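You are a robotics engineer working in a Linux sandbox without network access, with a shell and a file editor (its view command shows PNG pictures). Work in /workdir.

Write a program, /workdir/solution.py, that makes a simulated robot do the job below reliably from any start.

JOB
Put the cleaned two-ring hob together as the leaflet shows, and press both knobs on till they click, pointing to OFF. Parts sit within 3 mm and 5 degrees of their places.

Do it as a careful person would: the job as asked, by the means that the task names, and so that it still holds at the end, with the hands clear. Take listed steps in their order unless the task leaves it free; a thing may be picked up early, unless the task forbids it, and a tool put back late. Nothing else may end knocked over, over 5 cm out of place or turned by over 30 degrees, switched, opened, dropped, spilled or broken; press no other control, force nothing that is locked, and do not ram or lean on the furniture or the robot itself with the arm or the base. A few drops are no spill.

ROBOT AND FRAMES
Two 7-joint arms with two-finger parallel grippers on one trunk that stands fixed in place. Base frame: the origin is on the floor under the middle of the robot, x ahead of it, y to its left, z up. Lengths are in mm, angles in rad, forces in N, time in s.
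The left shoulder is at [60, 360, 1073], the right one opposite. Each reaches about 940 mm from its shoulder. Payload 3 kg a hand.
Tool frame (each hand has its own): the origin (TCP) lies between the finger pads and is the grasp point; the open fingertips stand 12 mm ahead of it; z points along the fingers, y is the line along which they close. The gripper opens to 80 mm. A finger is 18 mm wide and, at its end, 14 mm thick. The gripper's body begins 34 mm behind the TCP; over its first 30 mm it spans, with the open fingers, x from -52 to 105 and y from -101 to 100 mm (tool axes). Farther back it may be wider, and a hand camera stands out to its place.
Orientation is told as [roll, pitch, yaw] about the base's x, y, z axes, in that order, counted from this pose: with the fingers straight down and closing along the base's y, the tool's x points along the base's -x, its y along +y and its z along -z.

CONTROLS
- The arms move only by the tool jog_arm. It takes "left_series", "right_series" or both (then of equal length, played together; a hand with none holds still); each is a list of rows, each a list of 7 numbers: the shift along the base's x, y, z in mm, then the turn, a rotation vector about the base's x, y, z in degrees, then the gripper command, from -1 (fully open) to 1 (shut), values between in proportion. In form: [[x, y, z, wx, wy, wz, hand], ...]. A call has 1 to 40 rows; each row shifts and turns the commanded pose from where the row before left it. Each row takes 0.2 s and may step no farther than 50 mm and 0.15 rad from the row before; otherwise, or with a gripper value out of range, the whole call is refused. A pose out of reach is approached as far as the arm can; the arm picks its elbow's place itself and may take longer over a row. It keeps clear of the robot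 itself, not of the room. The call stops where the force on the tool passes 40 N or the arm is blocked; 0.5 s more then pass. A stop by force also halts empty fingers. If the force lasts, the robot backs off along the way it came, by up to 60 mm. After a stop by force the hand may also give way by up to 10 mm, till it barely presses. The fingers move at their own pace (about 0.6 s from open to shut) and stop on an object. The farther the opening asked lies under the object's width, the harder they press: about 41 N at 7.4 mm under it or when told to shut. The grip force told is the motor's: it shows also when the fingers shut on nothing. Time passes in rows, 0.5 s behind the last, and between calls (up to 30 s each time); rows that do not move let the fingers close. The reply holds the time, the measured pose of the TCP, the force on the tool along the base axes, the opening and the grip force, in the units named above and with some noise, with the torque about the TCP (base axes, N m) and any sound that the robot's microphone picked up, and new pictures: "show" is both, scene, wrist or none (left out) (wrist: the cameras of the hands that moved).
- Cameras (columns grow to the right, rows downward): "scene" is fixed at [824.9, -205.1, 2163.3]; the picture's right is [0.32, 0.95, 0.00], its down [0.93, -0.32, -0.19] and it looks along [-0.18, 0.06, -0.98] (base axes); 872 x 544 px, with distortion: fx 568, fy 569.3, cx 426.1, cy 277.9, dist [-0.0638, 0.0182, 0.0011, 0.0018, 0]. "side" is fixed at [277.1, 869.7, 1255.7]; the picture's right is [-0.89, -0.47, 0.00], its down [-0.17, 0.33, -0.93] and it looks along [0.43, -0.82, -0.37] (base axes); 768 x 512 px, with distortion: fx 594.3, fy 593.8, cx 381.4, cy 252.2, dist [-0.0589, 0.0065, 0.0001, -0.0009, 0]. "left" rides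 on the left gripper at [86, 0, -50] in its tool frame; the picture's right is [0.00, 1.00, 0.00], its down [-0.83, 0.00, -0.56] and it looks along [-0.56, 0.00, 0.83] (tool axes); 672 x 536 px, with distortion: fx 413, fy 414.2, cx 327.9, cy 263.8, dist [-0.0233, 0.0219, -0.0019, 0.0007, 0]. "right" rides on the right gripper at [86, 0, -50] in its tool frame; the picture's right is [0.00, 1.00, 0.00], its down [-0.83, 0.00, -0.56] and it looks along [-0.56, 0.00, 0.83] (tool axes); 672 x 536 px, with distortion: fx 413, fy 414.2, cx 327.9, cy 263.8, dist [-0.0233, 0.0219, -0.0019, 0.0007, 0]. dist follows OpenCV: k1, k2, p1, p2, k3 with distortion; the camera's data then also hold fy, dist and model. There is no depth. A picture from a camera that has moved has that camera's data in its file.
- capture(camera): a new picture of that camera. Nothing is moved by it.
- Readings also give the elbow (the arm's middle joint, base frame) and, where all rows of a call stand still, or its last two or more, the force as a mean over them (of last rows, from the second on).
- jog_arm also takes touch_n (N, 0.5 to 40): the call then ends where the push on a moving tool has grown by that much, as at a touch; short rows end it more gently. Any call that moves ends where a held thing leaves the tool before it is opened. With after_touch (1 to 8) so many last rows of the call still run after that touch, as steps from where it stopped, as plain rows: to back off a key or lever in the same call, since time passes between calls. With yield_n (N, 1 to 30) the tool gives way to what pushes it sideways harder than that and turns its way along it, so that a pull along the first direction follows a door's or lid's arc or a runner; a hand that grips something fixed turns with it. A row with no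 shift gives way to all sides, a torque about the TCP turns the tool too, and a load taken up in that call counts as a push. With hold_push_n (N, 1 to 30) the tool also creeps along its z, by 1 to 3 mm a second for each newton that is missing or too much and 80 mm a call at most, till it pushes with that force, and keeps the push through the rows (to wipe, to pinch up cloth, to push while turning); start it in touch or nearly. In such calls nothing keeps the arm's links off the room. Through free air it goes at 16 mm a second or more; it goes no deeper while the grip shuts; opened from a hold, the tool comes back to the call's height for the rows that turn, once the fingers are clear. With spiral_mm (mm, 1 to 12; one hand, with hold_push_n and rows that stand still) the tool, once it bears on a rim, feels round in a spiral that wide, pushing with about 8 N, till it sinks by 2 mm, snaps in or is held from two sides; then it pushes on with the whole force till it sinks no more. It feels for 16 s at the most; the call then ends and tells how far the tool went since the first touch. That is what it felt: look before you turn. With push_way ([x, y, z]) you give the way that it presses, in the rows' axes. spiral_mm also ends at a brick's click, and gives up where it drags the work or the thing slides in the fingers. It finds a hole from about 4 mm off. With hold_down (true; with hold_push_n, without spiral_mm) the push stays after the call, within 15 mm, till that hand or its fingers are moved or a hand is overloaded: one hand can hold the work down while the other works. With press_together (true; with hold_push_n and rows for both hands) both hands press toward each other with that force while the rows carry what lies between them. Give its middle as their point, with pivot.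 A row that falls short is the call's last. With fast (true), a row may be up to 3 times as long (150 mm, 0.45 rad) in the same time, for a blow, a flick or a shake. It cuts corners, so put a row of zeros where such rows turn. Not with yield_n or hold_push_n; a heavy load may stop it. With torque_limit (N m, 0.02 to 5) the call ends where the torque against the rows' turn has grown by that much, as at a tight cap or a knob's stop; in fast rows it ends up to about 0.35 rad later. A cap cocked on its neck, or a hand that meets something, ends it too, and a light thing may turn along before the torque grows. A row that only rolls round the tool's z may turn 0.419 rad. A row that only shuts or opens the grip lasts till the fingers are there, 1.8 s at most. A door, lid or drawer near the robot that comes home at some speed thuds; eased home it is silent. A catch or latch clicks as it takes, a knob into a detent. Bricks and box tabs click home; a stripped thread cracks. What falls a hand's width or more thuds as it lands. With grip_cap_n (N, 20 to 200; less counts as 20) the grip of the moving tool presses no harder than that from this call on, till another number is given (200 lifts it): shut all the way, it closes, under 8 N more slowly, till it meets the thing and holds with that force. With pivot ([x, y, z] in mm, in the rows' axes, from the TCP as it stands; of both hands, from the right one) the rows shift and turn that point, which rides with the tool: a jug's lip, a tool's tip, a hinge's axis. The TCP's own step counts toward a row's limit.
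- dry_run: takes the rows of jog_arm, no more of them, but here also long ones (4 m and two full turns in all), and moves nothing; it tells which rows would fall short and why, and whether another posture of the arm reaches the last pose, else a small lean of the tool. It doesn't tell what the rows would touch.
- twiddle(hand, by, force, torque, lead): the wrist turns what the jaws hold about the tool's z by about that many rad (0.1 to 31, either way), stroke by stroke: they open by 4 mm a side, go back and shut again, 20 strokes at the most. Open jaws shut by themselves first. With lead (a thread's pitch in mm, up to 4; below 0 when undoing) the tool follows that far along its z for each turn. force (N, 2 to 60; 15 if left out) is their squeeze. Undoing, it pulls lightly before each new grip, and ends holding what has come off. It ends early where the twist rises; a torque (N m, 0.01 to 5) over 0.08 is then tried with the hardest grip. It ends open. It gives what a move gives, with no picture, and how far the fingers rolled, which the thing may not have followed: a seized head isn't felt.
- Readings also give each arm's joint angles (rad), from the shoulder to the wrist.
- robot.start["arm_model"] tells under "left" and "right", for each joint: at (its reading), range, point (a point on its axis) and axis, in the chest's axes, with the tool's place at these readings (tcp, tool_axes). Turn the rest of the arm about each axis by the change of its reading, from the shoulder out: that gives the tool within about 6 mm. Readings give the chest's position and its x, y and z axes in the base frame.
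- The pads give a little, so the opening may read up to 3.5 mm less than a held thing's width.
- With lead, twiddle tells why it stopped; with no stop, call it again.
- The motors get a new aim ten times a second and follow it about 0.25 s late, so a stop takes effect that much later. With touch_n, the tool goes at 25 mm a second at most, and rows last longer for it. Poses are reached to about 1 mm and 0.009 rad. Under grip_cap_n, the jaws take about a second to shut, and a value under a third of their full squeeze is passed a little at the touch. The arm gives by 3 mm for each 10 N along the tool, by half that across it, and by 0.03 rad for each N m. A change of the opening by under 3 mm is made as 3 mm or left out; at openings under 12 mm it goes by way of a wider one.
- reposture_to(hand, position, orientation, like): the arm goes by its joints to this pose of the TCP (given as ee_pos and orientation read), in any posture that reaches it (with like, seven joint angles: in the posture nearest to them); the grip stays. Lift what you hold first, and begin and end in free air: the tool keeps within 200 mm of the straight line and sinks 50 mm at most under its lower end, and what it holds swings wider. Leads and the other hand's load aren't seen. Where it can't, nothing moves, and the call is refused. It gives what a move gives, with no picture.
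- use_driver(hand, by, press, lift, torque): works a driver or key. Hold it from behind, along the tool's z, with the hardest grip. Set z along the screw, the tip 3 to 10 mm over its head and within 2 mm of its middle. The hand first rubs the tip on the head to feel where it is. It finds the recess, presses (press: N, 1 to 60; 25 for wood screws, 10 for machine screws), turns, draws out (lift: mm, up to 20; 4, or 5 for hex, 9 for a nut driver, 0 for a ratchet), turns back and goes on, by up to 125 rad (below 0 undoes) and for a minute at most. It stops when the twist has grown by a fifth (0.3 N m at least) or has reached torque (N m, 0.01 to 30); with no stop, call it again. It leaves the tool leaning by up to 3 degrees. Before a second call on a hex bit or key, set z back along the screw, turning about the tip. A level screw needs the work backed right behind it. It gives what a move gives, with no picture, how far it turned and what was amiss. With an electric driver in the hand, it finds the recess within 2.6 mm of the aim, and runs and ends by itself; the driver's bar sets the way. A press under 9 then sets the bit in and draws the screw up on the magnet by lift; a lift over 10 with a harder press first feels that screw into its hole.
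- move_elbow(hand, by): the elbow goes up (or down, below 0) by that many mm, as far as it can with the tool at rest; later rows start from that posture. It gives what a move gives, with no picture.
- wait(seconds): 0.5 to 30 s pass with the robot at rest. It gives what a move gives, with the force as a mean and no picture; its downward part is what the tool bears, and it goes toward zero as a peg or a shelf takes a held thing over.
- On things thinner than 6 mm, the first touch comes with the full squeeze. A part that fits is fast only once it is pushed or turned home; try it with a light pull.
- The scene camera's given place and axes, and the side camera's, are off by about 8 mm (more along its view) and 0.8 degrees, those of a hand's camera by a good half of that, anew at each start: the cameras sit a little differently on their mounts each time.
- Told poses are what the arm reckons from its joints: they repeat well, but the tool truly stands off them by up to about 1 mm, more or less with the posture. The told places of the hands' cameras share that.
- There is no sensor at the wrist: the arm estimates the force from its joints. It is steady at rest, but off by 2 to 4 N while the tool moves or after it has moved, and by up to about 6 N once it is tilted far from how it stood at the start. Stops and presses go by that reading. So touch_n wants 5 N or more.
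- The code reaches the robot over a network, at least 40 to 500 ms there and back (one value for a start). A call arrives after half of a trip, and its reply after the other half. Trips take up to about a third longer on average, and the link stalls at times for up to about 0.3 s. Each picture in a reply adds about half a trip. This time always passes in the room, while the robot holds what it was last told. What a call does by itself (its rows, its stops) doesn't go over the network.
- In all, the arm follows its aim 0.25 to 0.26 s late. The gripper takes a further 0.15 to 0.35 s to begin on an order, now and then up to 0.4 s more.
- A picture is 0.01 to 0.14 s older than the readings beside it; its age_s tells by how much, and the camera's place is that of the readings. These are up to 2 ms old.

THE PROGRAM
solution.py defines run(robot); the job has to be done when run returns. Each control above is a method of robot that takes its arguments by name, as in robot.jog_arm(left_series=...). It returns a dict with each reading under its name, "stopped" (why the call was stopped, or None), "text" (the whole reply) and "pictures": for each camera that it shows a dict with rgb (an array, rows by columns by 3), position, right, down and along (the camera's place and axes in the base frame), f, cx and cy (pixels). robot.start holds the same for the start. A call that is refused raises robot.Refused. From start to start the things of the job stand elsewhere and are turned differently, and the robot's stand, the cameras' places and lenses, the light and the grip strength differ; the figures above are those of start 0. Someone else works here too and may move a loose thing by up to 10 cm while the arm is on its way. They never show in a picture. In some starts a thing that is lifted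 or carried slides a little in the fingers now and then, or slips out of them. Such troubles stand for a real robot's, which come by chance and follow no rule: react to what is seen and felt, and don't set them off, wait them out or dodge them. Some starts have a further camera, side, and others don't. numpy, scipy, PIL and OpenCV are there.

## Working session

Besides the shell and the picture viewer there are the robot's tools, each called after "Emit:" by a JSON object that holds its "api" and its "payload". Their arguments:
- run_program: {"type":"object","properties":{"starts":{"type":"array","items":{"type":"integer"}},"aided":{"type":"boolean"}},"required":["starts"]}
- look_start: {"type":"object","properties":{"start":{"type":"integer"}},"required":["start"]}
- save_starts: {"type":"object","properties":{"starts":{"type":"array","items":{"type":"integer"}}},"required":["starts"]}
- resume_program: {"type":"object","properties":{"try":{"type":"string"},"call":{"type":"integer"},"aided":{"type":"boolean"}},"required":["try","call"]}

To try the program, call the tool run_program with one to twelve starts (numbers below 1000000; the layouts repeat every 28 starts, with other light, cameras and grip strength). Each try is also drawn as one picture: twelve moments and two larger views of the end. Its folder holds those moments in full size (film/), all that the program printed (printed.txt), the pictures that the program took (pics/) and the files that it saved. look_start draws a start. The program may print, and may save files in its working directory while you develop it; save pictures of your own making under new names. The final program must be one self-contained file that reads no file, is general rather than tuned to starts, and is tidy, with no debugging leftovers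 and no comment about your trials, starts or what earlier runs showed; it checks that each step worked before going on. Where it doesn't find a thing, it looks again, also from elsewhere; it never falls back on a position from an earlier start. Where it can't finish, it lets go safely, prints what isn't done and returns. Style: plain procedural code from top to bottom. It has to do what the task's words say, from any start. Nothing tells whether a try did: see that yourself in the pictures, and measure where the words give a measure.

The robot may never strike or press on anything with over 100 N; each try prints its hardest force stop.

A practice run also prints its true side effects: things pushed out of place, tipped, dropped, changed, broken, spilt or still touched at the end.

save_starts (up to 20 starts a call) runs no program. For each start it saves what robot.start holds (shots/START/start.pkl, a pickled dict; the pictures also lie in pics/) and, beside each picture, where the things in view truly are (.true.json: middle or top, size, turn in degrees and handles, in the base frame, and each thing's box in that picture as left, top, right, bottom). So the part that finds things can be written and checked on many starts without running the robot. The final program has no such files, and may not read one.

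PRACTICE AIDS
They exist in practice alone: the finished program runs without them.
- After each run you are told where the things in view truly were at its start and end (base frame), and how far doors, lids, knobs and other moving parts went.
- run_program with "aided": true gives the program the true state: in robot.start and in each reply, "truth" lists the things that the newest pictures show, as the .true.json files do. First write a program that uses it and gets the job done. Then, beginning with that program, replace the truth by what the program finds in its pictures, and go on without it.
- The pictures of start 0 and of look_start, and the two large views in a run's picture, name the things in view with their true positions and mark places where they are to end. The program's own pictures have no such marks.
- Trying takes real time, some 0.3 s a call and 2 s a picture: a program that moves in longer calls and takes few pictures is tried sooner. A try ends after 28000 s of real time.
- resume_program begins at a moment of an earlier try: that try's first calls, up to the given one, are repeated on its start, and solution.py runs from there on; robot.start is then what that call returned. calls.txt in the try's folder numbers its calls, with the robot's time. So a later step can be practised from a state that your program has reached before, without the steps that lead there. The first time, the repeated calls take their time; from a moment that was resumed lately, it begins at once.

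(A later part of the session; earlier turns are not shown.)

View /tmp/a.png

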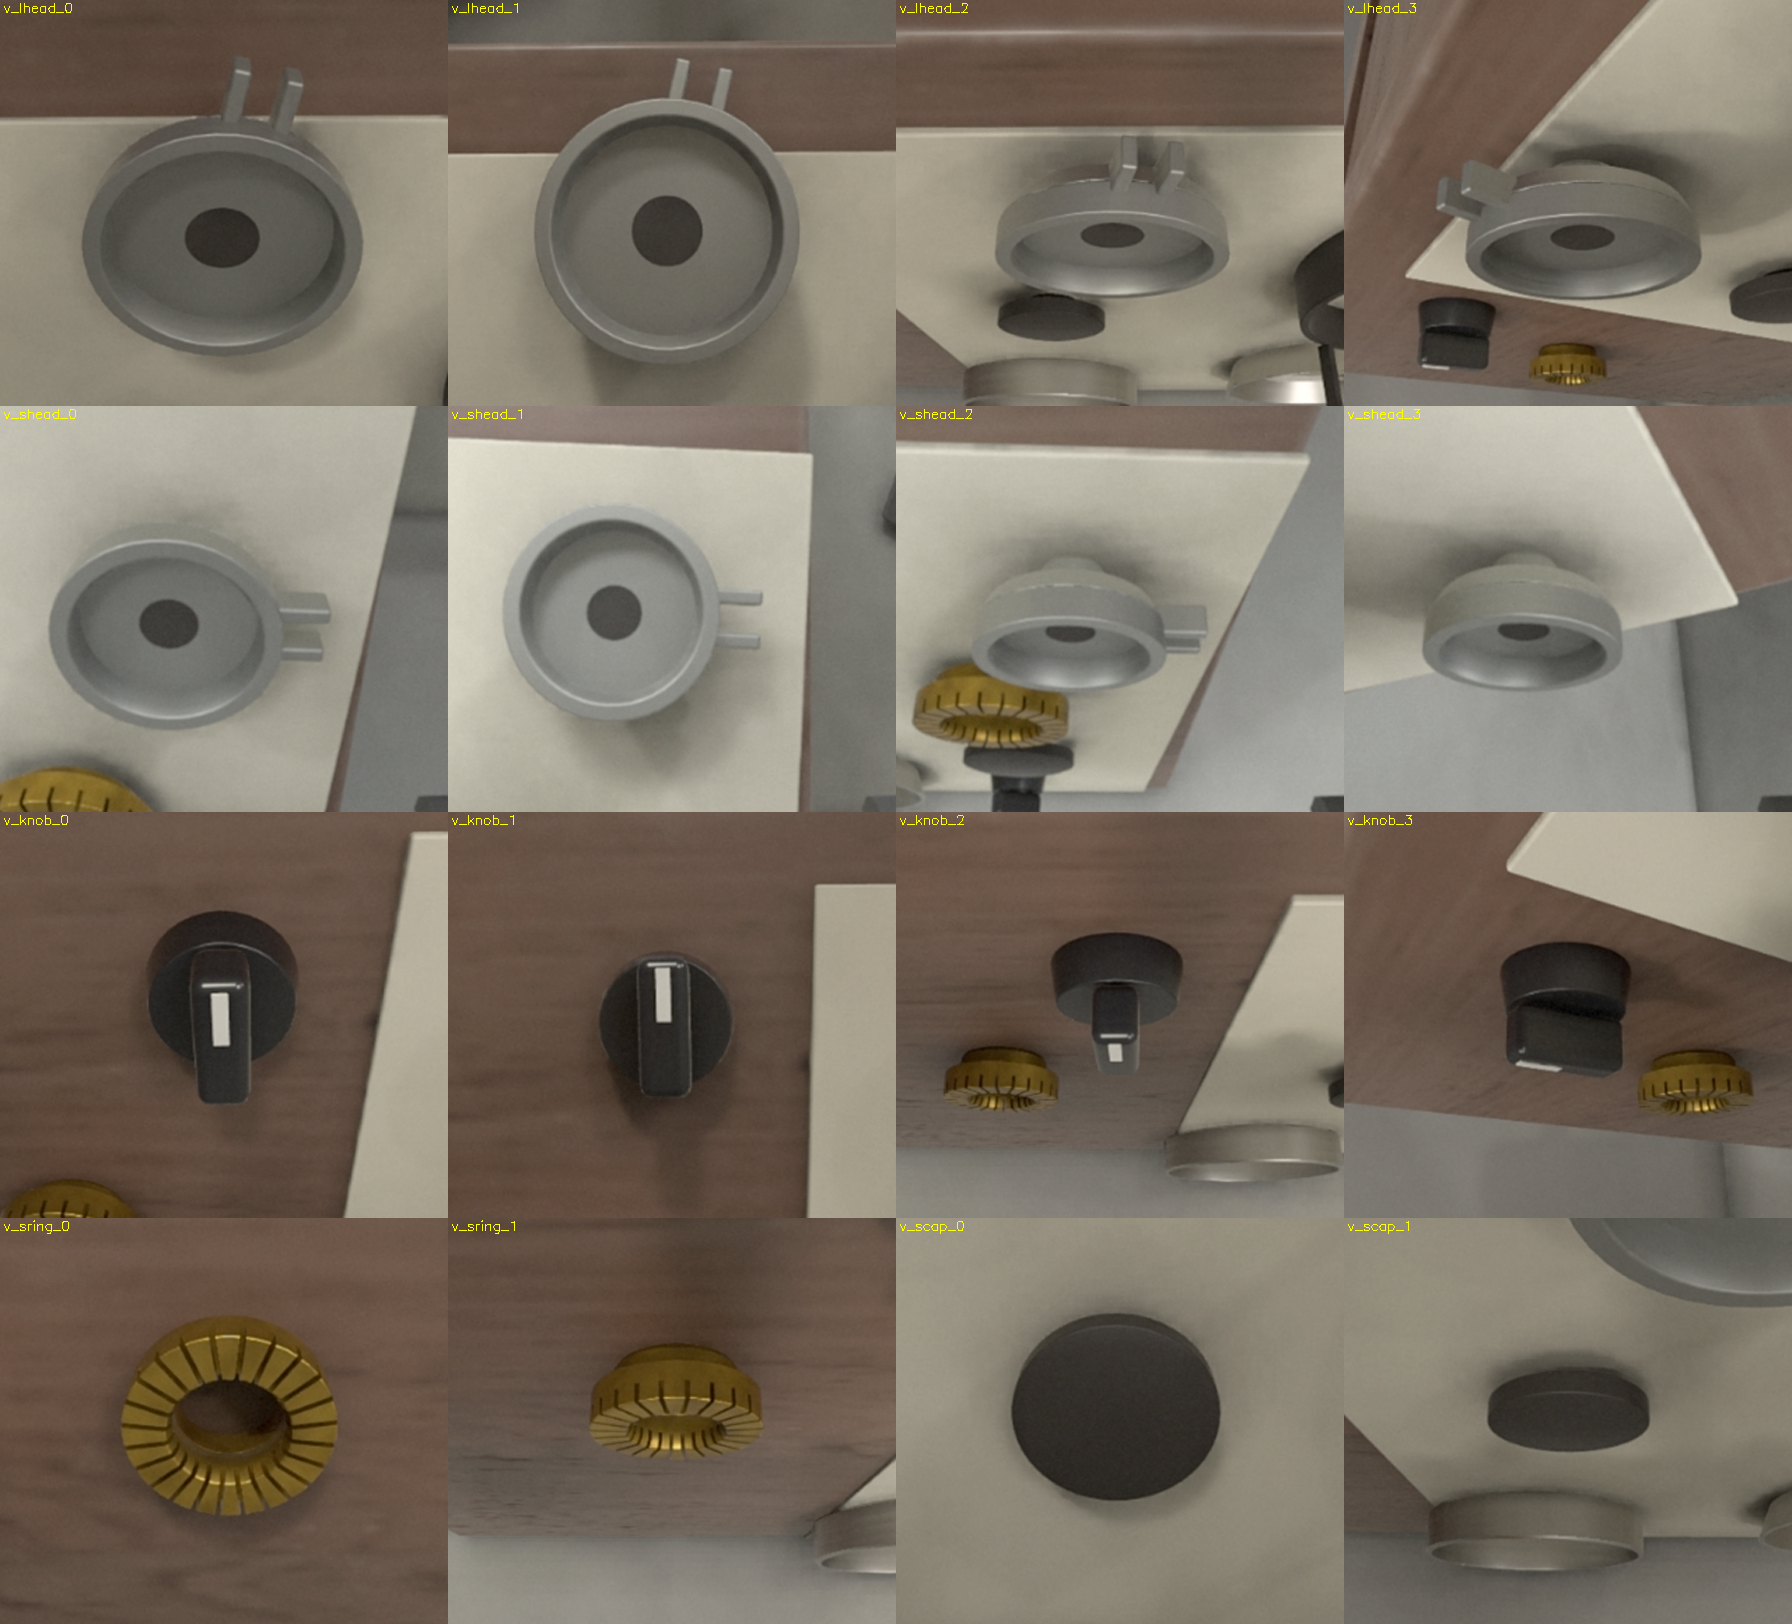

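View /tmp/b.png

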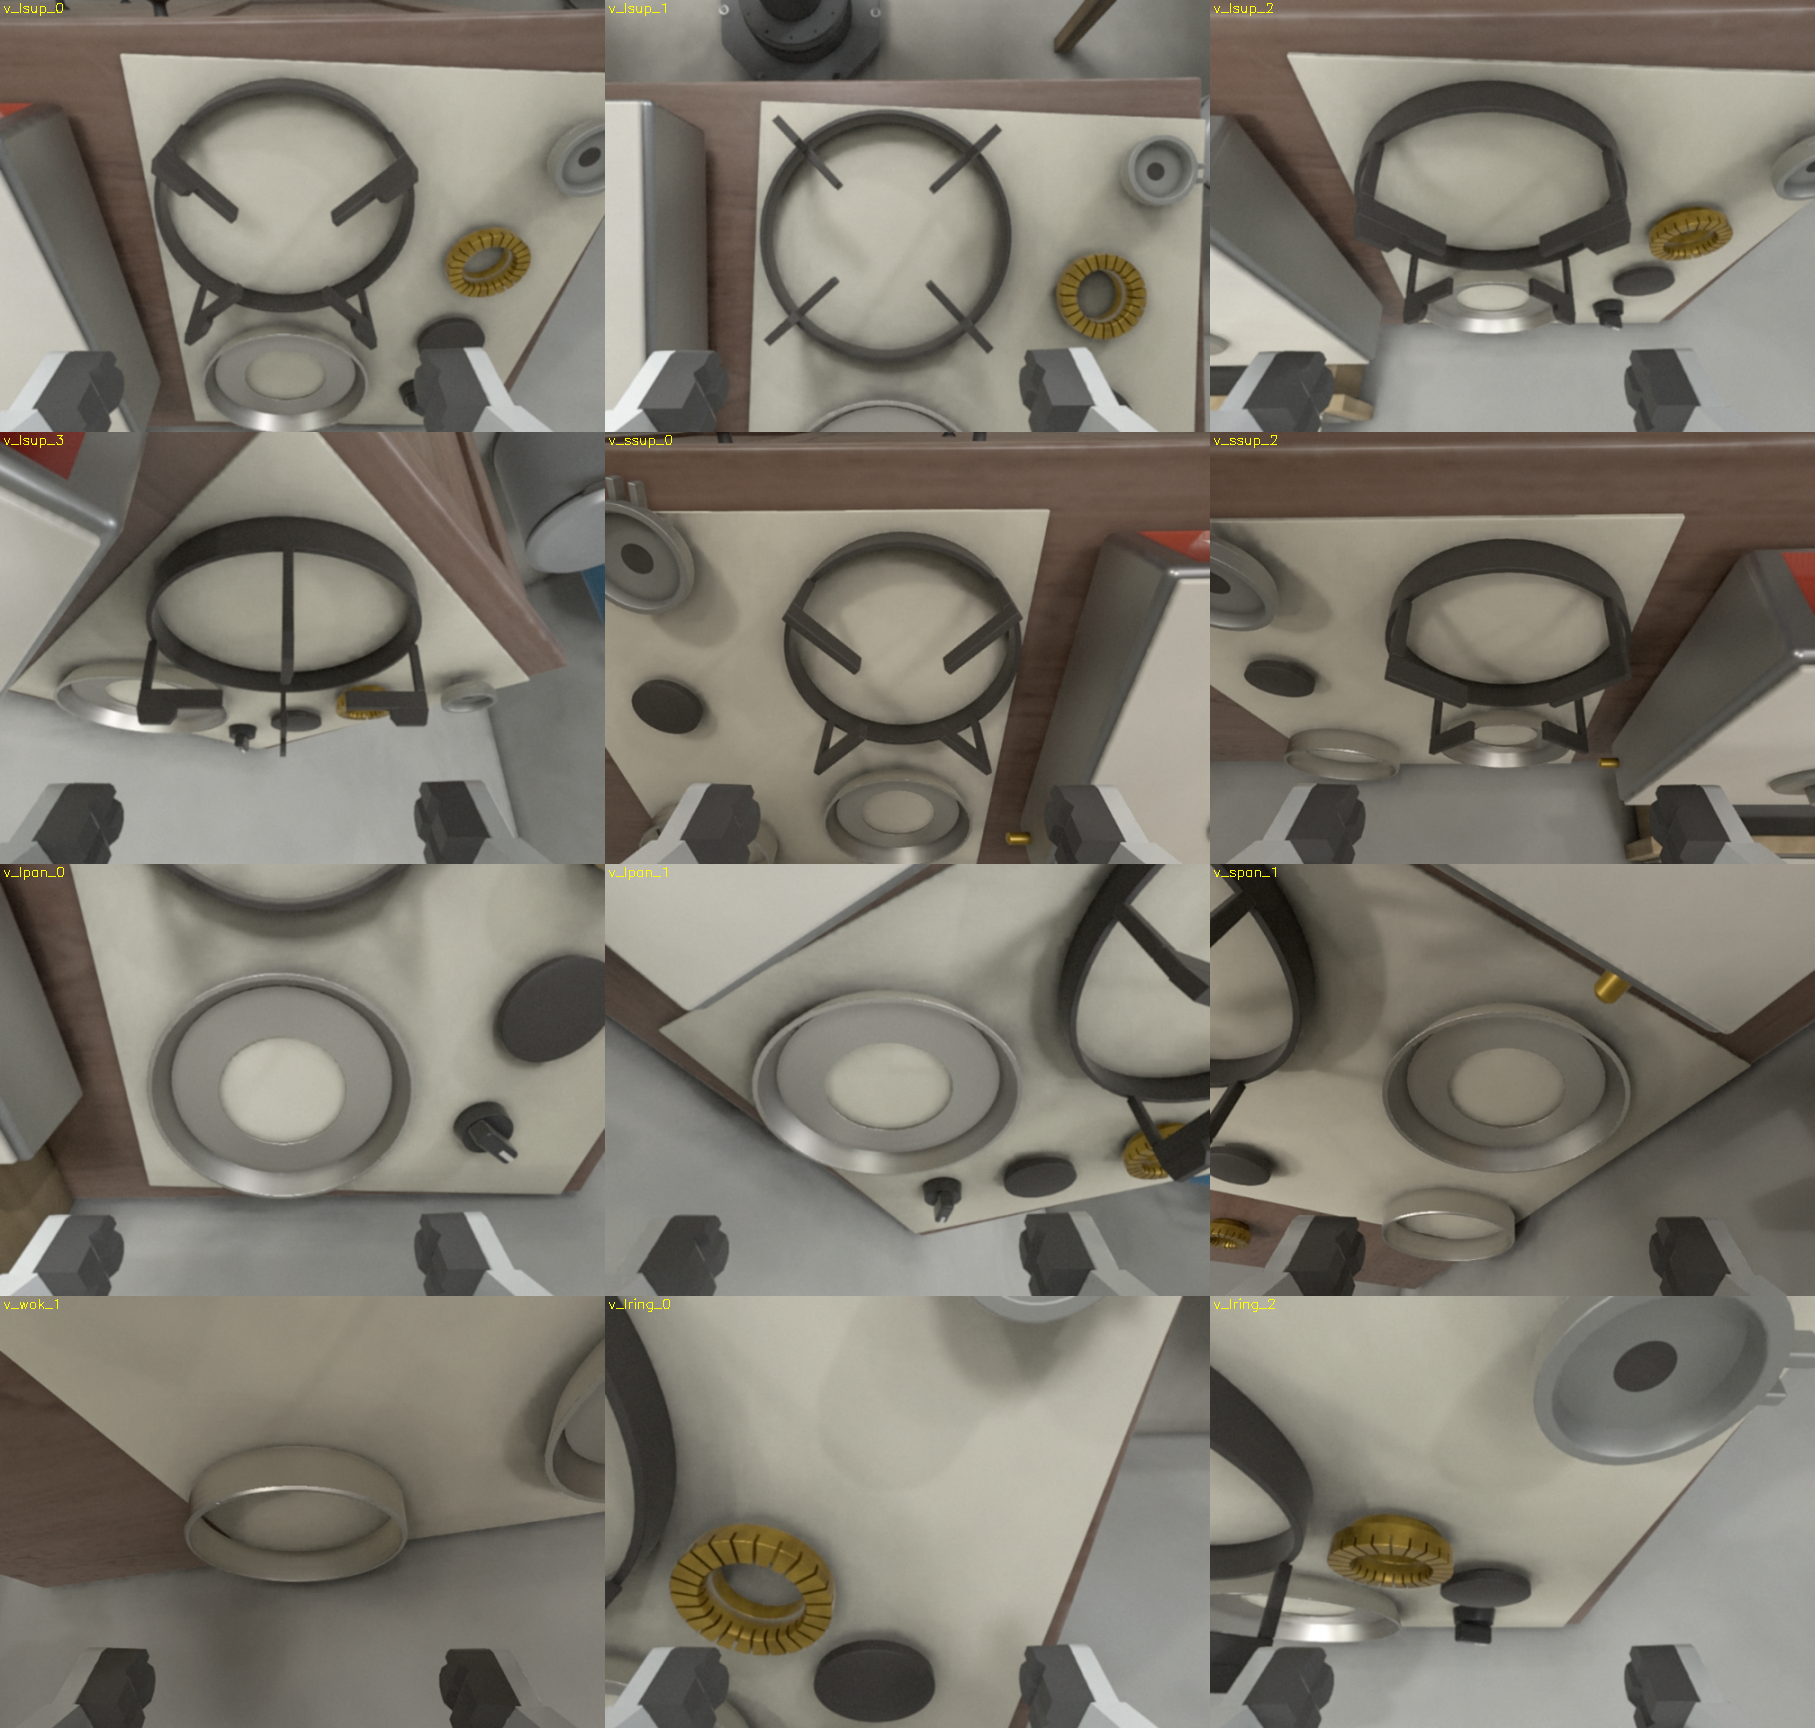

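```bash
cd /workdir; cat > dev/g0.py <<'E'
import numpy as np, cv2, pickle
from scipy.spatial.transform import Rotation as Rot
from scipy.optimize import least_squares
from scipy.ndimage import map_coordinates
def load(f):
    p=pickle.load(open(f,'rb'))
    R=np.array([p['right'],p['down'],p['along']]).T
    u,s,vt=np.linalg.svd(R); p['R']=u@vt; p['pos']=np.array(p['position'],float)
    p['name']=f.split('/')[-1][:-4]
    g=np.sqrt(p['rgb'].astype(np.float32)/255)
    p['g']=cv2.GaussianBlur(g,(0,0),0.8)
    return p
def cam(p,he=None):
    if he is None: return p['pos'],p['R']
    return p['pos']+p['R']@he[:3], p['R']@Rot.from_rotvec(he[3:]/1000).as_matrix()
def proj(p,P,he=None):
    pos,R=cam(p,he)
    q=(np.asarray(P,float)-pos)@R
    x=q[...,0]/q[...,2]; y=q[...,1]/q[...,2]; k1,k2,p1,p2,k3=p['dist']
    r2=x*x+y*y; f=1+k1*r2+k2*r2*r2
    xd=x*f+2*p1*x*y+p2*(r2+2*x*x); yd=y*f+p1*(r2+2*y*y)+2*p2*x*y
    return np.stack([p['f']*xd+p['cx'],p['fy']*yd+p['cy']],-1)
def ray(p,uv,he=None):
    pos,R=cam(p,he)
    K=np.array([[p['f'],0,p['cx']],[0,p['fy'],p['cy']],[0,0,1]])
    n=cv2.undistortPoints(np.array(uv,float).reshape(-1,1,2),K,np.array(p['dist'])).reshape(-1,2)
    return pos,np.c_[n,np.ones(len(n))]@R.T
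def onz(p,uv,z,he=None):
    o,d=ray(p,uv,he); return o+d*((z-o[2])/d[:,2])[:,None]
def tri(obs,he=None):
    A=np.zeros((3,3)); b=np.zeros(3)
    for p,uv in obs:
        o,d=ray(p,uv,he); d=d[0]/np.linalg.norm(d[0]); M=np.eye(3)-np.outer(d,d); A+=M; b+=M@o
    X=np.linalg.solve(A,b)
    return X.round(1),[(proj(p,X,he)-uv).round(1) for p,uv in obs]
def rect(p,c,z,half,res,he=None):
    a=np.arange(-half,half,res); X,Y=np.meshgrid(a,a,indexing='ij')
    uv=proj(p,np.stack([c[0]+X,c[1]+Y,np.full_like(X,z)],-1),he).astype(np.float32)
    return cv2.remap(p['rgb'],uv[...,0],uv[...,1],cv2.INTER_CUBIC)
E
cat > /tmp/t.py <<'E'
import sys; sys.path.insert(0,'/workdir/dev')
from g0 import *
D='/workdir/runs/004_start0/'
V=lambda n: load(D+'v_'+n+'.pkl')
def m(k,x,y,cols=3,w=560,h=406,x0=130,y0=110,s=1.4): return np.array([(x-(k%cols)*w+.5)/s-.5+x0,(y-(k//cols)*h+.5)/s-.5+y0])
print('washer R',tri([(V('spindles_0'),m(0,150,188)),(V('spindles_1'),m(1,729,206)),(V('spindles_2'),m(2,1288,188))]))
print('spindle R',tri([(V('spindles_0'),m(0,142,213)),(V('spindles_1'),m(1,720,205)),(V('spindles_2'),m(2,1283,228))]))
print('spindle L',tri([(V('spindles_0'),m(0,503,213)),(V('spindles_1'),m(1,1038,203)),(V('spindles_2'),m(2,1596,226))]))
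print('red tip',tri([(V('spindles_0'),m(0,268,222)),(V('spindles_1'),m(1,832,243)),(V('spindles_2'),m(2,1392,205))]))
print('tri tip',tri([(V('spindles_0'),m(0,164,259)),(V('spindles_1'),m(1,730,286))]))
print('s ign',tri([(V('sbase_0'),m(3,329,550)),(V('sbase_1'),m(4,884,504)),(V('sbase_2'),m(5,1447,641))]))
print('s tube',tri([(V('sbase_0'),m(3,320,626)),(V('sbase_1'),m(4,879,621)),(V('sbase_2'),m(5,1438,647))]))
print('l ign',tri([(V('lbase_0'),m(6,305,931)),(V('lbase_1'),m(7,867,912)),(V('lbase_2'),m(8,1422,1031))]))
print('l tube',tri([(V('lbase_0'),m(6,302,1035)),(V('lbase_1'),m(7,862,1036)),(V('lbase_2'),m(8,1417,1054))]))
p=V('sbase_0'); print({k:v for k,v in p.items() if k not in('rgb','g','truth')})
for n in ['sbase_0','sbase_1','sbase_3','lhead_3','lsup_0','lsup_3']:
    p=V(n); t,R=p['tcp']; print(n,(R.T@(p['pos']-t)).round(2),Rot.from_matrix(R.T@p['R']).as_rotvec(degrees=True).round(2))
E
python3 /tmp/t.py
```

```text
washer R (array([ 600.2, -168.8,  897.9]), [array([ 1.4, -0.3]), array([0.5, 0.2]), array([-1.8,  0.4])])
spindle R (array([ 600. , -168.8,  909.3]), [array([0.4, 0.7]), array([ 0.8, -0.3]), array([-1.2, -0.2])])
spindle L (array([599.9, -89.2, 909.1]), [array([ 0.6, -0.5]), array([-0.4,  0.3]), array([-0.1,  0.3])])
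red tip (array([ 610.3, -141.1,  897.7]), [array([ 0.8, -0.3]), array([-0.2,  0.1]), array([-0.6,  0.2])])
tri tip (array([ 621.8, -168.6,  897.9]), [array([-0.6,  0. ]), array([0.6, 0. ])])
s ign (array([ 699.1, -264.7,  928.3]), [array([0.1, 0. ]), array([ 0., -0.]), array([-0.1, -0. ])])
s tube (array([ 727.6, -264.3,  914.1]), [array([0.3, 1.1]), array([-0.1, -0.7]), array([-0.2, -0.6])])
l ign (array([6.932e+02, 2.000e-01, 9.281e+02]), [array([ 0.5, -0.6]), array([-0.3,  0.5]), array([-0.2,  0.2])])
l tube (array([7.276e+02, 8.000e-01, 9.143e+02]), [array([-0.2,  0.2]), array([ 0.1, -0.1]), array([ 0.1, -0. ])])
{'position': array([ 646.3, -275.2, 1030.1]), 'right': array([-0.0017,  1.    ,  0.0016]), 'down': array([8.249e-01, 4.000e-04, 5.653e-01]), 'along': array([ 0.5653,  0.0023, -0.825 ]), 'f': 413.0, 'cx': 327.9, 'cy': 263.8, 'fy': 414.2, 'dist': array([-0.0233,  0.0219, -0.0019,  0.0007,  0.    ]), 'model': 'radial', 'age_s': 0.043, 'tcp': (array([ 732.6, -275.3,  979.4]), array([[-0.999992  ,  0.        ,  0.00399999],
       [ 0.        ,  1.        ,  0.        ],
       [-0.00399999,  0.        , -0.999992  ]])), 'gap': 80.0, 'R': array([[-1.66500393e-03,  8.24905630e-01,  5.65268015e-01],
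       [ 9.99997276e-01,  4.48982604e-04,  2.29029608e-03],
       [ 1.63548263e-03,  5.65270289e-01, -8.24904131e-01]]), 'pos': array([ 646.3, -275.2, 1030.1]), 'name': 'v_sbase_0'}
sbase_0 [ 86.1    0.1  -51.04] [-26.87 -26.68  87.01]
sbase_1 [ 86.4    0.34 -51.31] [-26.84 -26.73  86.99]
sbase_3 [ 85.94   0.31 -51.33] [-26.96 -26.85  87.04]
lhead_3 [ 85.76   0.25 -51.29] [-26.81 -26.61  87.1 ]
lsup_0 [ 85.61   0.92 -50.77] [-26.85 -26.75  87.06]
lsup_3 [ 85.02   0.78 -50.17] [-26.83 -26.75  87.09]
```

```bash
cd /workdir; cat > /tmp/t.py <<'E'
import sys; sys.path.insert(0,'/workdir/dev')
from g0 import *
R0=np.diag([-1.,1,-1])
for s in range(0,28,2):
    d=pickle.load(open(f'/workdir/shots/{s}/start.pkl','rb'))
    o=[]
    for h in('left','right'):
        p=d['pictures'][h]; R=Rot.from_euler('xyz',d[h+'_orientation']).as_matrix()@R0
        Rc=np.array([p['right'],p['down'],p['along']]).T
        o+=[(R.T@(p['position']-np.array(d[h+'_ee_pos']))).round(1),Rot.from_matrix(R.T@Rc).as_rotvec(degrees=True).round(2),p['dist'][:2],p['cx']]
    print(s,*o)
import glob
for f in sorted(glob.glob('/workdir/runs/004_start0/v_*.pkl'))[::3]:
    p=load(f); t,R=p['tcp']; print(p['name'],(R.T@(p['pos']-t)).round(2),Rot.from_matrix(R.T@p['R']).as_rotvec(degrees=True).round(2))
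E
python3 /tmp/t.py
```

```text
0 [ 85.4   0.9 -50.2] [-26.86 -26.7   87.01] [-0.0233  0.0219] 327.9 [ 86.2   0.3 -51.3] [-26.82 -26.72  87.08] [-0.0233  0.0219] 327.9
2 [ 87.1  -0.9 -50.7] [-26.76 -26.89  87.1 ] [-0.0233  0.0219] 327.9 [ 86.4  -0.4 -51.5] [-26.73 -26.84  87.11] [-0.0233  0.0219] 327.9
4 [ 86.6   1.  -50.4] [-26.81 -26.75  87.05] [-0.0233  0.0219] 327.9 [ 86.    0.1 -51.2] [-26.78 -26.72  86.99] [-0.0233  0.0219] 327.9
6 [ 86.5   1.  -50.7] [-26.82 -26.86  87.09] [-0.0233  0.0219] 327.9 [ 86.3   0.  -51.4] [-26.84 -26.82  87.16] [-0.0233  0.0219] 327.9
8 [ 87.8  -0.1 -50.4] [-26.72 -26.64  87.08] [-0.0233  0.0219] 327.9 [ 86.4  -0.2 -51.2] [-26.72 -26.67  87.12] [-0.0233  0.0219] 327.9
10 [ 86.8  -0.9 -50.7] [-26.82 -26.82  87.16] [-0.0233  0.0219] 327.9 [ 86.3   0.1 -51.2] [-26.78 -26.84  87.18] [-0.0233  0.0219] 327.9
12 [ 84.9   0.4 -50.5] [-26.82 -26.86  87.01] [-0.0233  0.0219] 327.9 [ 86.1   0.5 -51.2] [-26.73 -26.77  87.02] [-0.0233  0.0219] 327.9
14 [ 86.1   1.3 -50.8] [-26.55 -26.73  87.06] [-0.0233  0.0219] 327.9 [ 86.2   0.2 -50.9] [-26.67 -26.73  87.02] [-0.0233  0.0219] 327.9
16 [ 85.9  -1.1 -50.7] [-26.76 -26.84  87.01] [-0.0233  0.0219] 327.9 [ 86.4  -0.2 -51.4] [-26.81 -26.87  87.05] [-0.0233  0.0219] 327.9
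18 [ 86.5   1.4 -50.7] [-26.79 -26.84  87.08] [-0.0233  0.0219] 327.9 [ 86.4   0.  -51.3] [-26.85 -26.76  87.07] [-0.0233  0.0219] 327.9
20 [ 86.1  -1.3 -50.4] [-26.77 -26.8   86.95] [-0.0233  0.0219] 327.9 [ 86.2   0.  -51. ] [-26.81 -26.83  86.98] [-0.0233  0.0219] 327.9
22 [ 86.3   0.8 -50.8] [-26.84 -26.69  87.13] [-0.0233  0.0219] 327.9 [ 86.1   0.  -51.2] [-26.9  -26.72  87.12] [-0.0233  0.0219] 327.9
24 [ 86.8  -1.1 -50.6] [-26.75 -26.75  87.13] [-0.0233  0.0219] 327.9 [ 84.5  -0.3 -47.9] [-26.82 -26.79  87.11] [-0.0233  0.0219] 327.9
26 [ 86.6  -0.7 -50.8] [-26.9  -26.8   87.08] [-0.0233  0.0219] 327.9 [ 85.9   0.1 -51. ] [-26.88 -26.77  87.13] [-0.0233  0.0219] 327.9
v_knob_0 [ 86.05   0.13 -51.16] [-26.9  -26.71  86.97]
v_knob_3 [ 85.43   0.23 -51.16] [-26.77 -26.74  87.11]
v_lbase_2 [ 85.75  -0.   -51.1 ] [-26.85 -26.66  87.1 ]
v_lhead_0 [ 86.3    0.5  -51.53] [-26.84 -26.81  87.03]
v_lhead_3 [ 85.76   0.25 -51.29] [-26.81 -26.61  87.1 ]
v_lpan_1 [ 84.94   0.23 -50.52] [-26.92 -26.74  87.06]
v_lring_2 [ 85.71   1.1  -50.34] [-26.87 -26.78  87.06]
v_lsup_2 [ 85.83   0.75 -50.47] [-26.9  -26.64  87.05]
v_sbase_1 [ 86.4    0.34 -51.31] [-26.84 -26.73  86.99]
v_scap_0 [ 86.2    0.23 -51.17] [-26.85 -26.65  87.04]
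v_shead_1 [ 85.76   1.09 -51.23] [-26.82 -26.83  86.96]
v_span_0 [ 86.15   0.   -51.06] [-26.92 -26.71  87.02]
v_spindles_1 [ 86.53   0.42 -50.95] [-26.85 -26.76  87.  ]
v_sring_1 [ 85.92   0.65 -51.14] [-26.82 -26.74  87.12]
v_ssup_2 [ 85.86   0.1  -50.92] [-26.83 -26.77  87.08]
```

```bash
cd /workdir; cat > dev/g1.py <<'E'
from g0 import *
from matplotlib.path import Path
E
python3 -c "import matplotlib" ; python3 -c "import torch"; python3 -c "import numba"; pip list 2>/dev/null | head -40
cat > dev/g1.py <<'E'
from g0 import *
def inside(sol,Q):
    r=np.hypot(Q[...,0],Q[...,1]); z=Q[...,2]; m=np.zeros(r.shape,bool); e=0.25
    for s in sol:
        z0,z1,i0,i1,o0,o1=s; t=(z-z0)/(z1-z0)
        m|=(z>z0-0.01)&(z<z1-e)&(r>i0+(i1-i0)*t+(e if i0>0 else -1))&(r<o0+(o1-o0)*t-e)
    return m
def visible(sol,P,c):
    d=c-P; d/=np.linalg.norm(d,axis=1)[:,None]
    st=np.r_[np.arange(1,12,.7),np.arange(12,120,1.5)]
    return ~inside(sol,P[:,None]+d[:,None]*st[None,:,None]).any(1)
def circ(r,z,n=72):
    a=(np.arange(n)+.5)*2*np.pi/n
    return np.c_[r*np.cos(a),r*np.sin(a),np.full(n,z)],np.c_[-np.sin(a),np.cos(a),0*a]
def seg(a,b,n=8):
    a=np.array(a,float);b=np.array(b,float); t=(np.arange(n)+1)/(n+1)
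    return a+(b-a)*t[:,None],np.tile((b-a)/np.linalg.norm(b-a),(n,1))
def search(p,uv,nrm,L):
    s=np.arange(-L-1,L+1.01,.5); tn=np.c_[-nrm[:,1],nrm[:,0]]
    pr=0
    for k in(-1.5,0,1.5):
        q=(uv[:,None]+nrm[:,None]*s[None,:,None]+tn[:,None]*k).astype(np.float32)
        pr=pr+cv2.remap(p['g'],q[...,0],q[...,1],cv2.INTER_CUBIC,borderMode=cv2.BORDER_REPLICATE)/3
    g=np.linalg.norm(pr[:,2:]-pr[:,:-2],axis=2); s=s[1:-1]
    pk=(g[:,1:-1]>=g[:,2:])&(g[:,1:-1]>=g[:,:-2])
    sc=np.where(pk,np.sqrt(g[:,1:-1])*np.exp(-.5*(s[1:-1]/(L*.6))**2),0)
    k=sc.argmax(1)+1; i=np.arange(len(k))
    a,b,c=g[i,k-1],g[i,k],g[i,k+1]
    off=s[k]+.5*np.clip(.5*(a-c)/(a-2*b+c-1e-9),-.5,.5)
    return off,np.where(sc.max(1)>0,b,0)
def fit(par,free,build,views,Ls,prior={},verbose=True):
    """build(par,view)-> list of (origin,R,curves,solids); he from par[hand+'he0..5']"""
    def he(par,p): return np.array([par.get(p['hand']+str(i),0.) for i in range(6)])
    def pts(par,p,vis=False):
        Ps=[];Ts=[];Vs=[];I=[]
        for j,(o,R,cur,sol) in enumerate(build(par,p)):
            P=np.vstack([c[0] for c in cur]);T=np.vstack([c[1] for c in cur])
            I+= [(j,i) for i,c in enumerate(cur) for _ in c[0]]
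            if vis: Vs.append(visible(sol,P,(cam(p,he(par,p))[0]-o)@R))
            Ps.append(P@R.T+o);Ts.append(T@R.T)
        return np.vstack(Ps),np.vstack(Ts),(np.concatenate(Vs) if vis else None),np.array(I)
    par=dict(par)
    for L in Ls:
        obs=[]
        for p in views:
            P,T,v,I=pts(par,p,True); uv=proj(p,P,he(par,p)); t=proj(p,P+T*.1,he(par,p))-uv; t/=np.linalg.norm(t,axis=1)[:,None]; n=np.c_[t[:,1],-t[:,0]]
            v&=(uv[:,0]>5)&(uv[:,0]<666)&(uv[:,1]>5)&(uv[:,1]<530)&~((uv[:,1]>380)&(abs(uv[:,0]-328)>125))
            off,g=search(p,uv,n,L); v&=g>0.006
            obs.append((v,(uv+n*off[:,None])[v],n[v],np.sqrt(np.minimum(g[v]/.03,1)),I[v]))
        def res(x):
            q=dict(par);q.update(zip(free,x))
            r=[((proj(p,pts(q,p)[0][v],he(q,p))-u)*n).sum(1)*w for p,(v,u,n,w,_) in zip(views,obs)]
            return np.concatenate(r+[[(q[k]-m)/s for k,(m,s) in prior.items()]])
        r=least_squares(res,[par[k] for k in free],loss='cauchy',f_scale=max(.4,L/5),max_nfev=8)
        par.update(zip(free,r.x))
    if verbose: print('med',np.median(abs(r.fun)).round(3),' '.join('%s=%.2f'%(k,par[k]) for k in free))
    ims=[]
    for p in views:
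        P,T,v,I=pts(par,p,True); uv=proj(p,P,he(par,p)); ims.append((p,uv[v]))
    return par,ims
def show(ims,f,cols=3,size=600):
    out=[]
    for p,uv in ims:
        uv=uv[(uv[:,0]>0)&(uv[:,0]<672)&(uv[:,1]>0)&(uv[:,1]<536)]
        lo=uv.min(0);hi=uv.max(0);c=(lo+hi)/2;h=(hi-lo).max()/2+10;s=size/2/h
        M=np.array([[s,0,size/2-c[0]*s],[0,s,size/2-c[1]*s]])
        im=cv2.warpAffine((255*(p['rgb'][:,:,::-1]/255.)**.7).astype(np.uint8),M,(size,size),flags=cv2.INTER_CUBIC)
        for u in uv@M[:,:2].T+M[:,2]: cv2.circle(im,(int(u[0]*8),int(u[1]*8)),9,(0,0,255),-1,cv2.LINE_AA,3)
        cv2.putText(im,p['name'],(3,12),0,.45,(0,255,255),1); out.append(im)
    while len(out)%cols: out.append(out[0]*0)
    cv2.imwrite(f,np.vstack([np.hstack(out[i:i+cols]) for i in range(0,len(out),cols)]))
D='/workdir/runs/004_start0/'
def V(n):
    p=load(D+'v_'+n+'.pkl'); p['hand']='L' if n.split('_')[0] in('lsup','lpan','shead','lring','lcap','lknob') else 'R'; return p
I3=np.eye(3)
E
cat > /tmp/t.py <<'E'
import sys; sys.path.insert(0,'/workdir/dev')
from g1 import *
def base(q,k):
    R,Ri,Ro,h,ht=q[k+'R'],q[k+'Ri'],q[k+'Ro'],q['h'],q['ht']
    Rt=q[k+'Rt']
    return (np.array([q[k+'x'],q[k+'y'],q['z']]),I3,[circ(R,0),circ(Rt,h),circ(Ri,ht),circ(Ro,ht)],[(0,h,0,0,R,Rt),(h,ht,Ri,Ri,Ro,Ro)])
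def wash(q,k):
    return (np.array([q[k+'x'],q[k+'y'],q['z']]),I3,[circ(q['wr'],q['wh'],36)],[(0,q['wh'],0,0,q['wr'],q['wr']),(0,13,0,0,3.5,3.5)])
def build(q,p):
    n=p['name']
    if 'sbase' in n: return [base(q,'s')]
    if 'lbase' in n: return [base(q,'l')]
    return [wash(q,'a'),wash(q,'b')]
par=dict(z=897,h=4,ht=17,sx=727.6,sy=-264.3,lx=727.6,ly=.8,sR=33.5,sRt=33,lR=39.5,lRt=39,sRi=10.3,sRo=13.2,lRi=12.3,lRo=15,ax=600,ay=-168.8,bx=600,by=-89.2,wr=11,wh=1,**{'R%d'%i:0. for i in range(6)})
views=[V(n) for n in['sbase_0','sbase_1','sbase_2','sbase_3','lbase_0','lbase_1','lbase_2','spindles_0','spindles_1','spindles_2']]
pr={'R%d'%i:(0,4 if i<3 else 8) for i in range(6)}; pr['wh']=(1,.1)
par,ims=fit(par,list(par),build,views,[5,4,3,2,2],pr)
show(ims[:9],'/tmp/a.png',3,500)
E
python3 /tmp/t.py
```

```text
med 0.254 z=898.56 h=2.61 ht=16.74 sx=728.78 sy=-265.15 lx=728.69 ly=-0.04 sR=33.06 sRt=32.91 lR=38.71 lRt=38.66 sRi=10.00 sRo=13.00 lRi=11.91 lRo=14.88 ax=601.63 ay=-169.00 bx=601.50 by=-91.34 wr=10.67 wh=0.63 R0=0.75 R1=1.69 R2=3.48 R3=4.43 R4=-9.39 R5=1.60Traceback (most recent call last):
  File "<string>", line 1, in <module>
    import matplotlib
ModuleNotFoundError: No module named 'matplotlib'
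Traceback (most recent call last):
  File "<string>", line 1, in <module>
    import torch
ModuleNotFoundError: No module named 'torch'
Traceback (most recent call last):
  File "<string>", line 1, in <module>
    import numba
ModuleNotFoundError: No module named 'numba'
```

View /tmp/a.png

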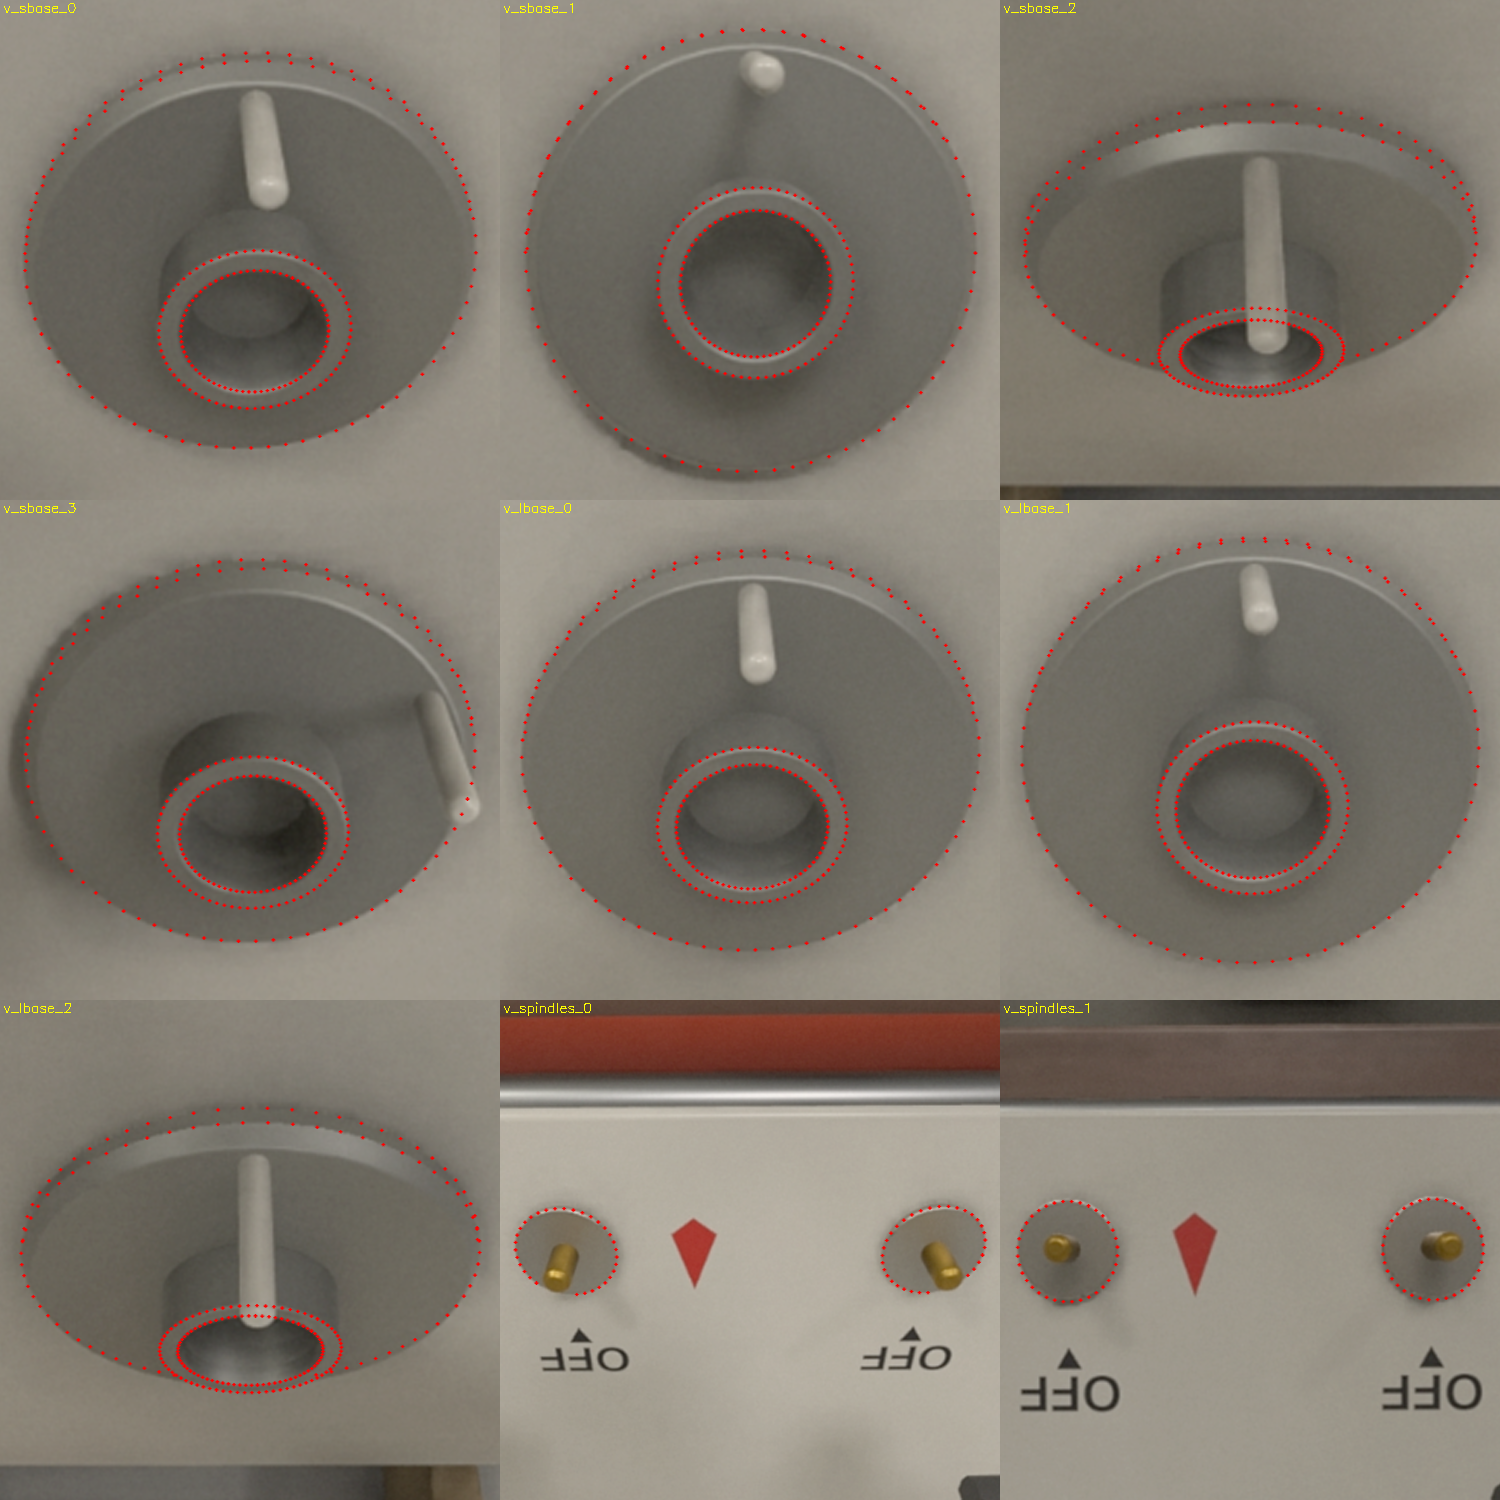

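```bash
cd /workdir; cat > /tmp/t.py <<'E'
import sys; sys.path.insert(0,'/workdir/dev')
from g1 import *
def Rz(a): return Rot.from_euler('z',a,degrees=True).as_matrix()
def head(q,k):
    Ro,Ri,Rf,Rd=q[k+'Ro'],q[k+'Ri'],q[k+'Rf'],q[k+'Rd']; zf,zw=q['zf'],q['zw']
    fo,fi,ft,fb,fl=q['fo'],q['fi'],q['ft'],q['fb'],q['fl']
    cur=[circ(Ro,26),circ(Ri,26),circ(Rf,zf),circ(Rd,zf,36),circ(Ro,zw)]
    for s in(1,-1):
        cur+=[seg([Ro+1,s*fo,ft],[Ro+fl,s*fo,ft]),seg([Ro+1,s*fi,ft],[Ro+fl,s*fi,ft]),seg([Ro+fl,s*fi,ft],[Ro+fl,s*fo,ft],2),seg([Ro+fl,s*fo,ft],[Ro+fl,s*fo,fb],4)]
    return (np.array([q[k+'x'],q[k+'y'],q[k+'z']]),Rz(q[k+'a']),cur,[(zf,26,Rf,Ri,Ro,Ro),(zw-4,zf,0,0,Ro-3,Ro)])
def build(q,p):
    n=p['name']
    if 'lhead' in n: return [head(q,'l')]
    if 'shead' in n: return [head(q,'s')]
par=dict(lx=577.9,ly=-646,lz=823,la=167,sx=601.7,sy=448,sz=823,sa=87,lRo=30,lRi=26,lRf=26,lRd=8.5,sRo=24,sRi=20,sRf=20,sRd=6.5,zf=18,zw=16,fo=6.3,fi=3.7,ft=21,fb=13,fl=10,**{'L%d'%i:0. for i in range(6)})
par.update(R0=0.75,R1=1.69,R2=3.48,R3=4.43,R4=-9.39,R5=1.60)
views=[V(n) for n in['lhead_0','lhead_1','lhead_2','lhead_3','shead_0','shead_1','shead_2','shead_3']]
pr={'L%d'%i:(0,4 if i<3 else 8) for i in range(6)}
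pr.update({'R%d'%i:(par['R%d'%i],.3 if i<3 else 1) for i in range(6)})
par,ims=fit(par,['lx','ly','lz','sx','sy','sz']+['L%d'%i for i in range(6)],build,views,[14,10,8,6,4],pr)
par,ims=fit(par,list(par),build,views,[5,4,3,2,2],pr)
show(ims,'/tmp/a.png',4,460)
E
python3 /tmp/t.py
```

```text
med 0.976 lx=578.66 ly=-646.13 lz=822.32 sx=601.50 sy=450.25 sz=821.47 L0=-2.65 L1=-4.29 L2=3.36 L3=-30.88 L4=55.50 L5=33.83
med 0.382 lx=576.79 ly=-648.41 lz=822.50 la=167.03 sx=602.17 sy=449.23 sz=821.64 sa=88.02 lRo=30.57 lRi=26.71 lRf=28.27 lRd=8.55 sRo=23.49 sRi=19.95 sRf=19.61 sRd=7.02 zf=18.17 zw=14.98 fo=6.64 fi=3.65 ft=20.56 fb=-55345751.86 fl=10.24 L0=-6.29 L1=-3.20 L2=4.20 L3=-26.00 L4=78.62 L5=15.74 R0=-1.61 R1=-0.47 R2=-3.72 R3=-4.06 R4=-9.58 R5=-1.49
```

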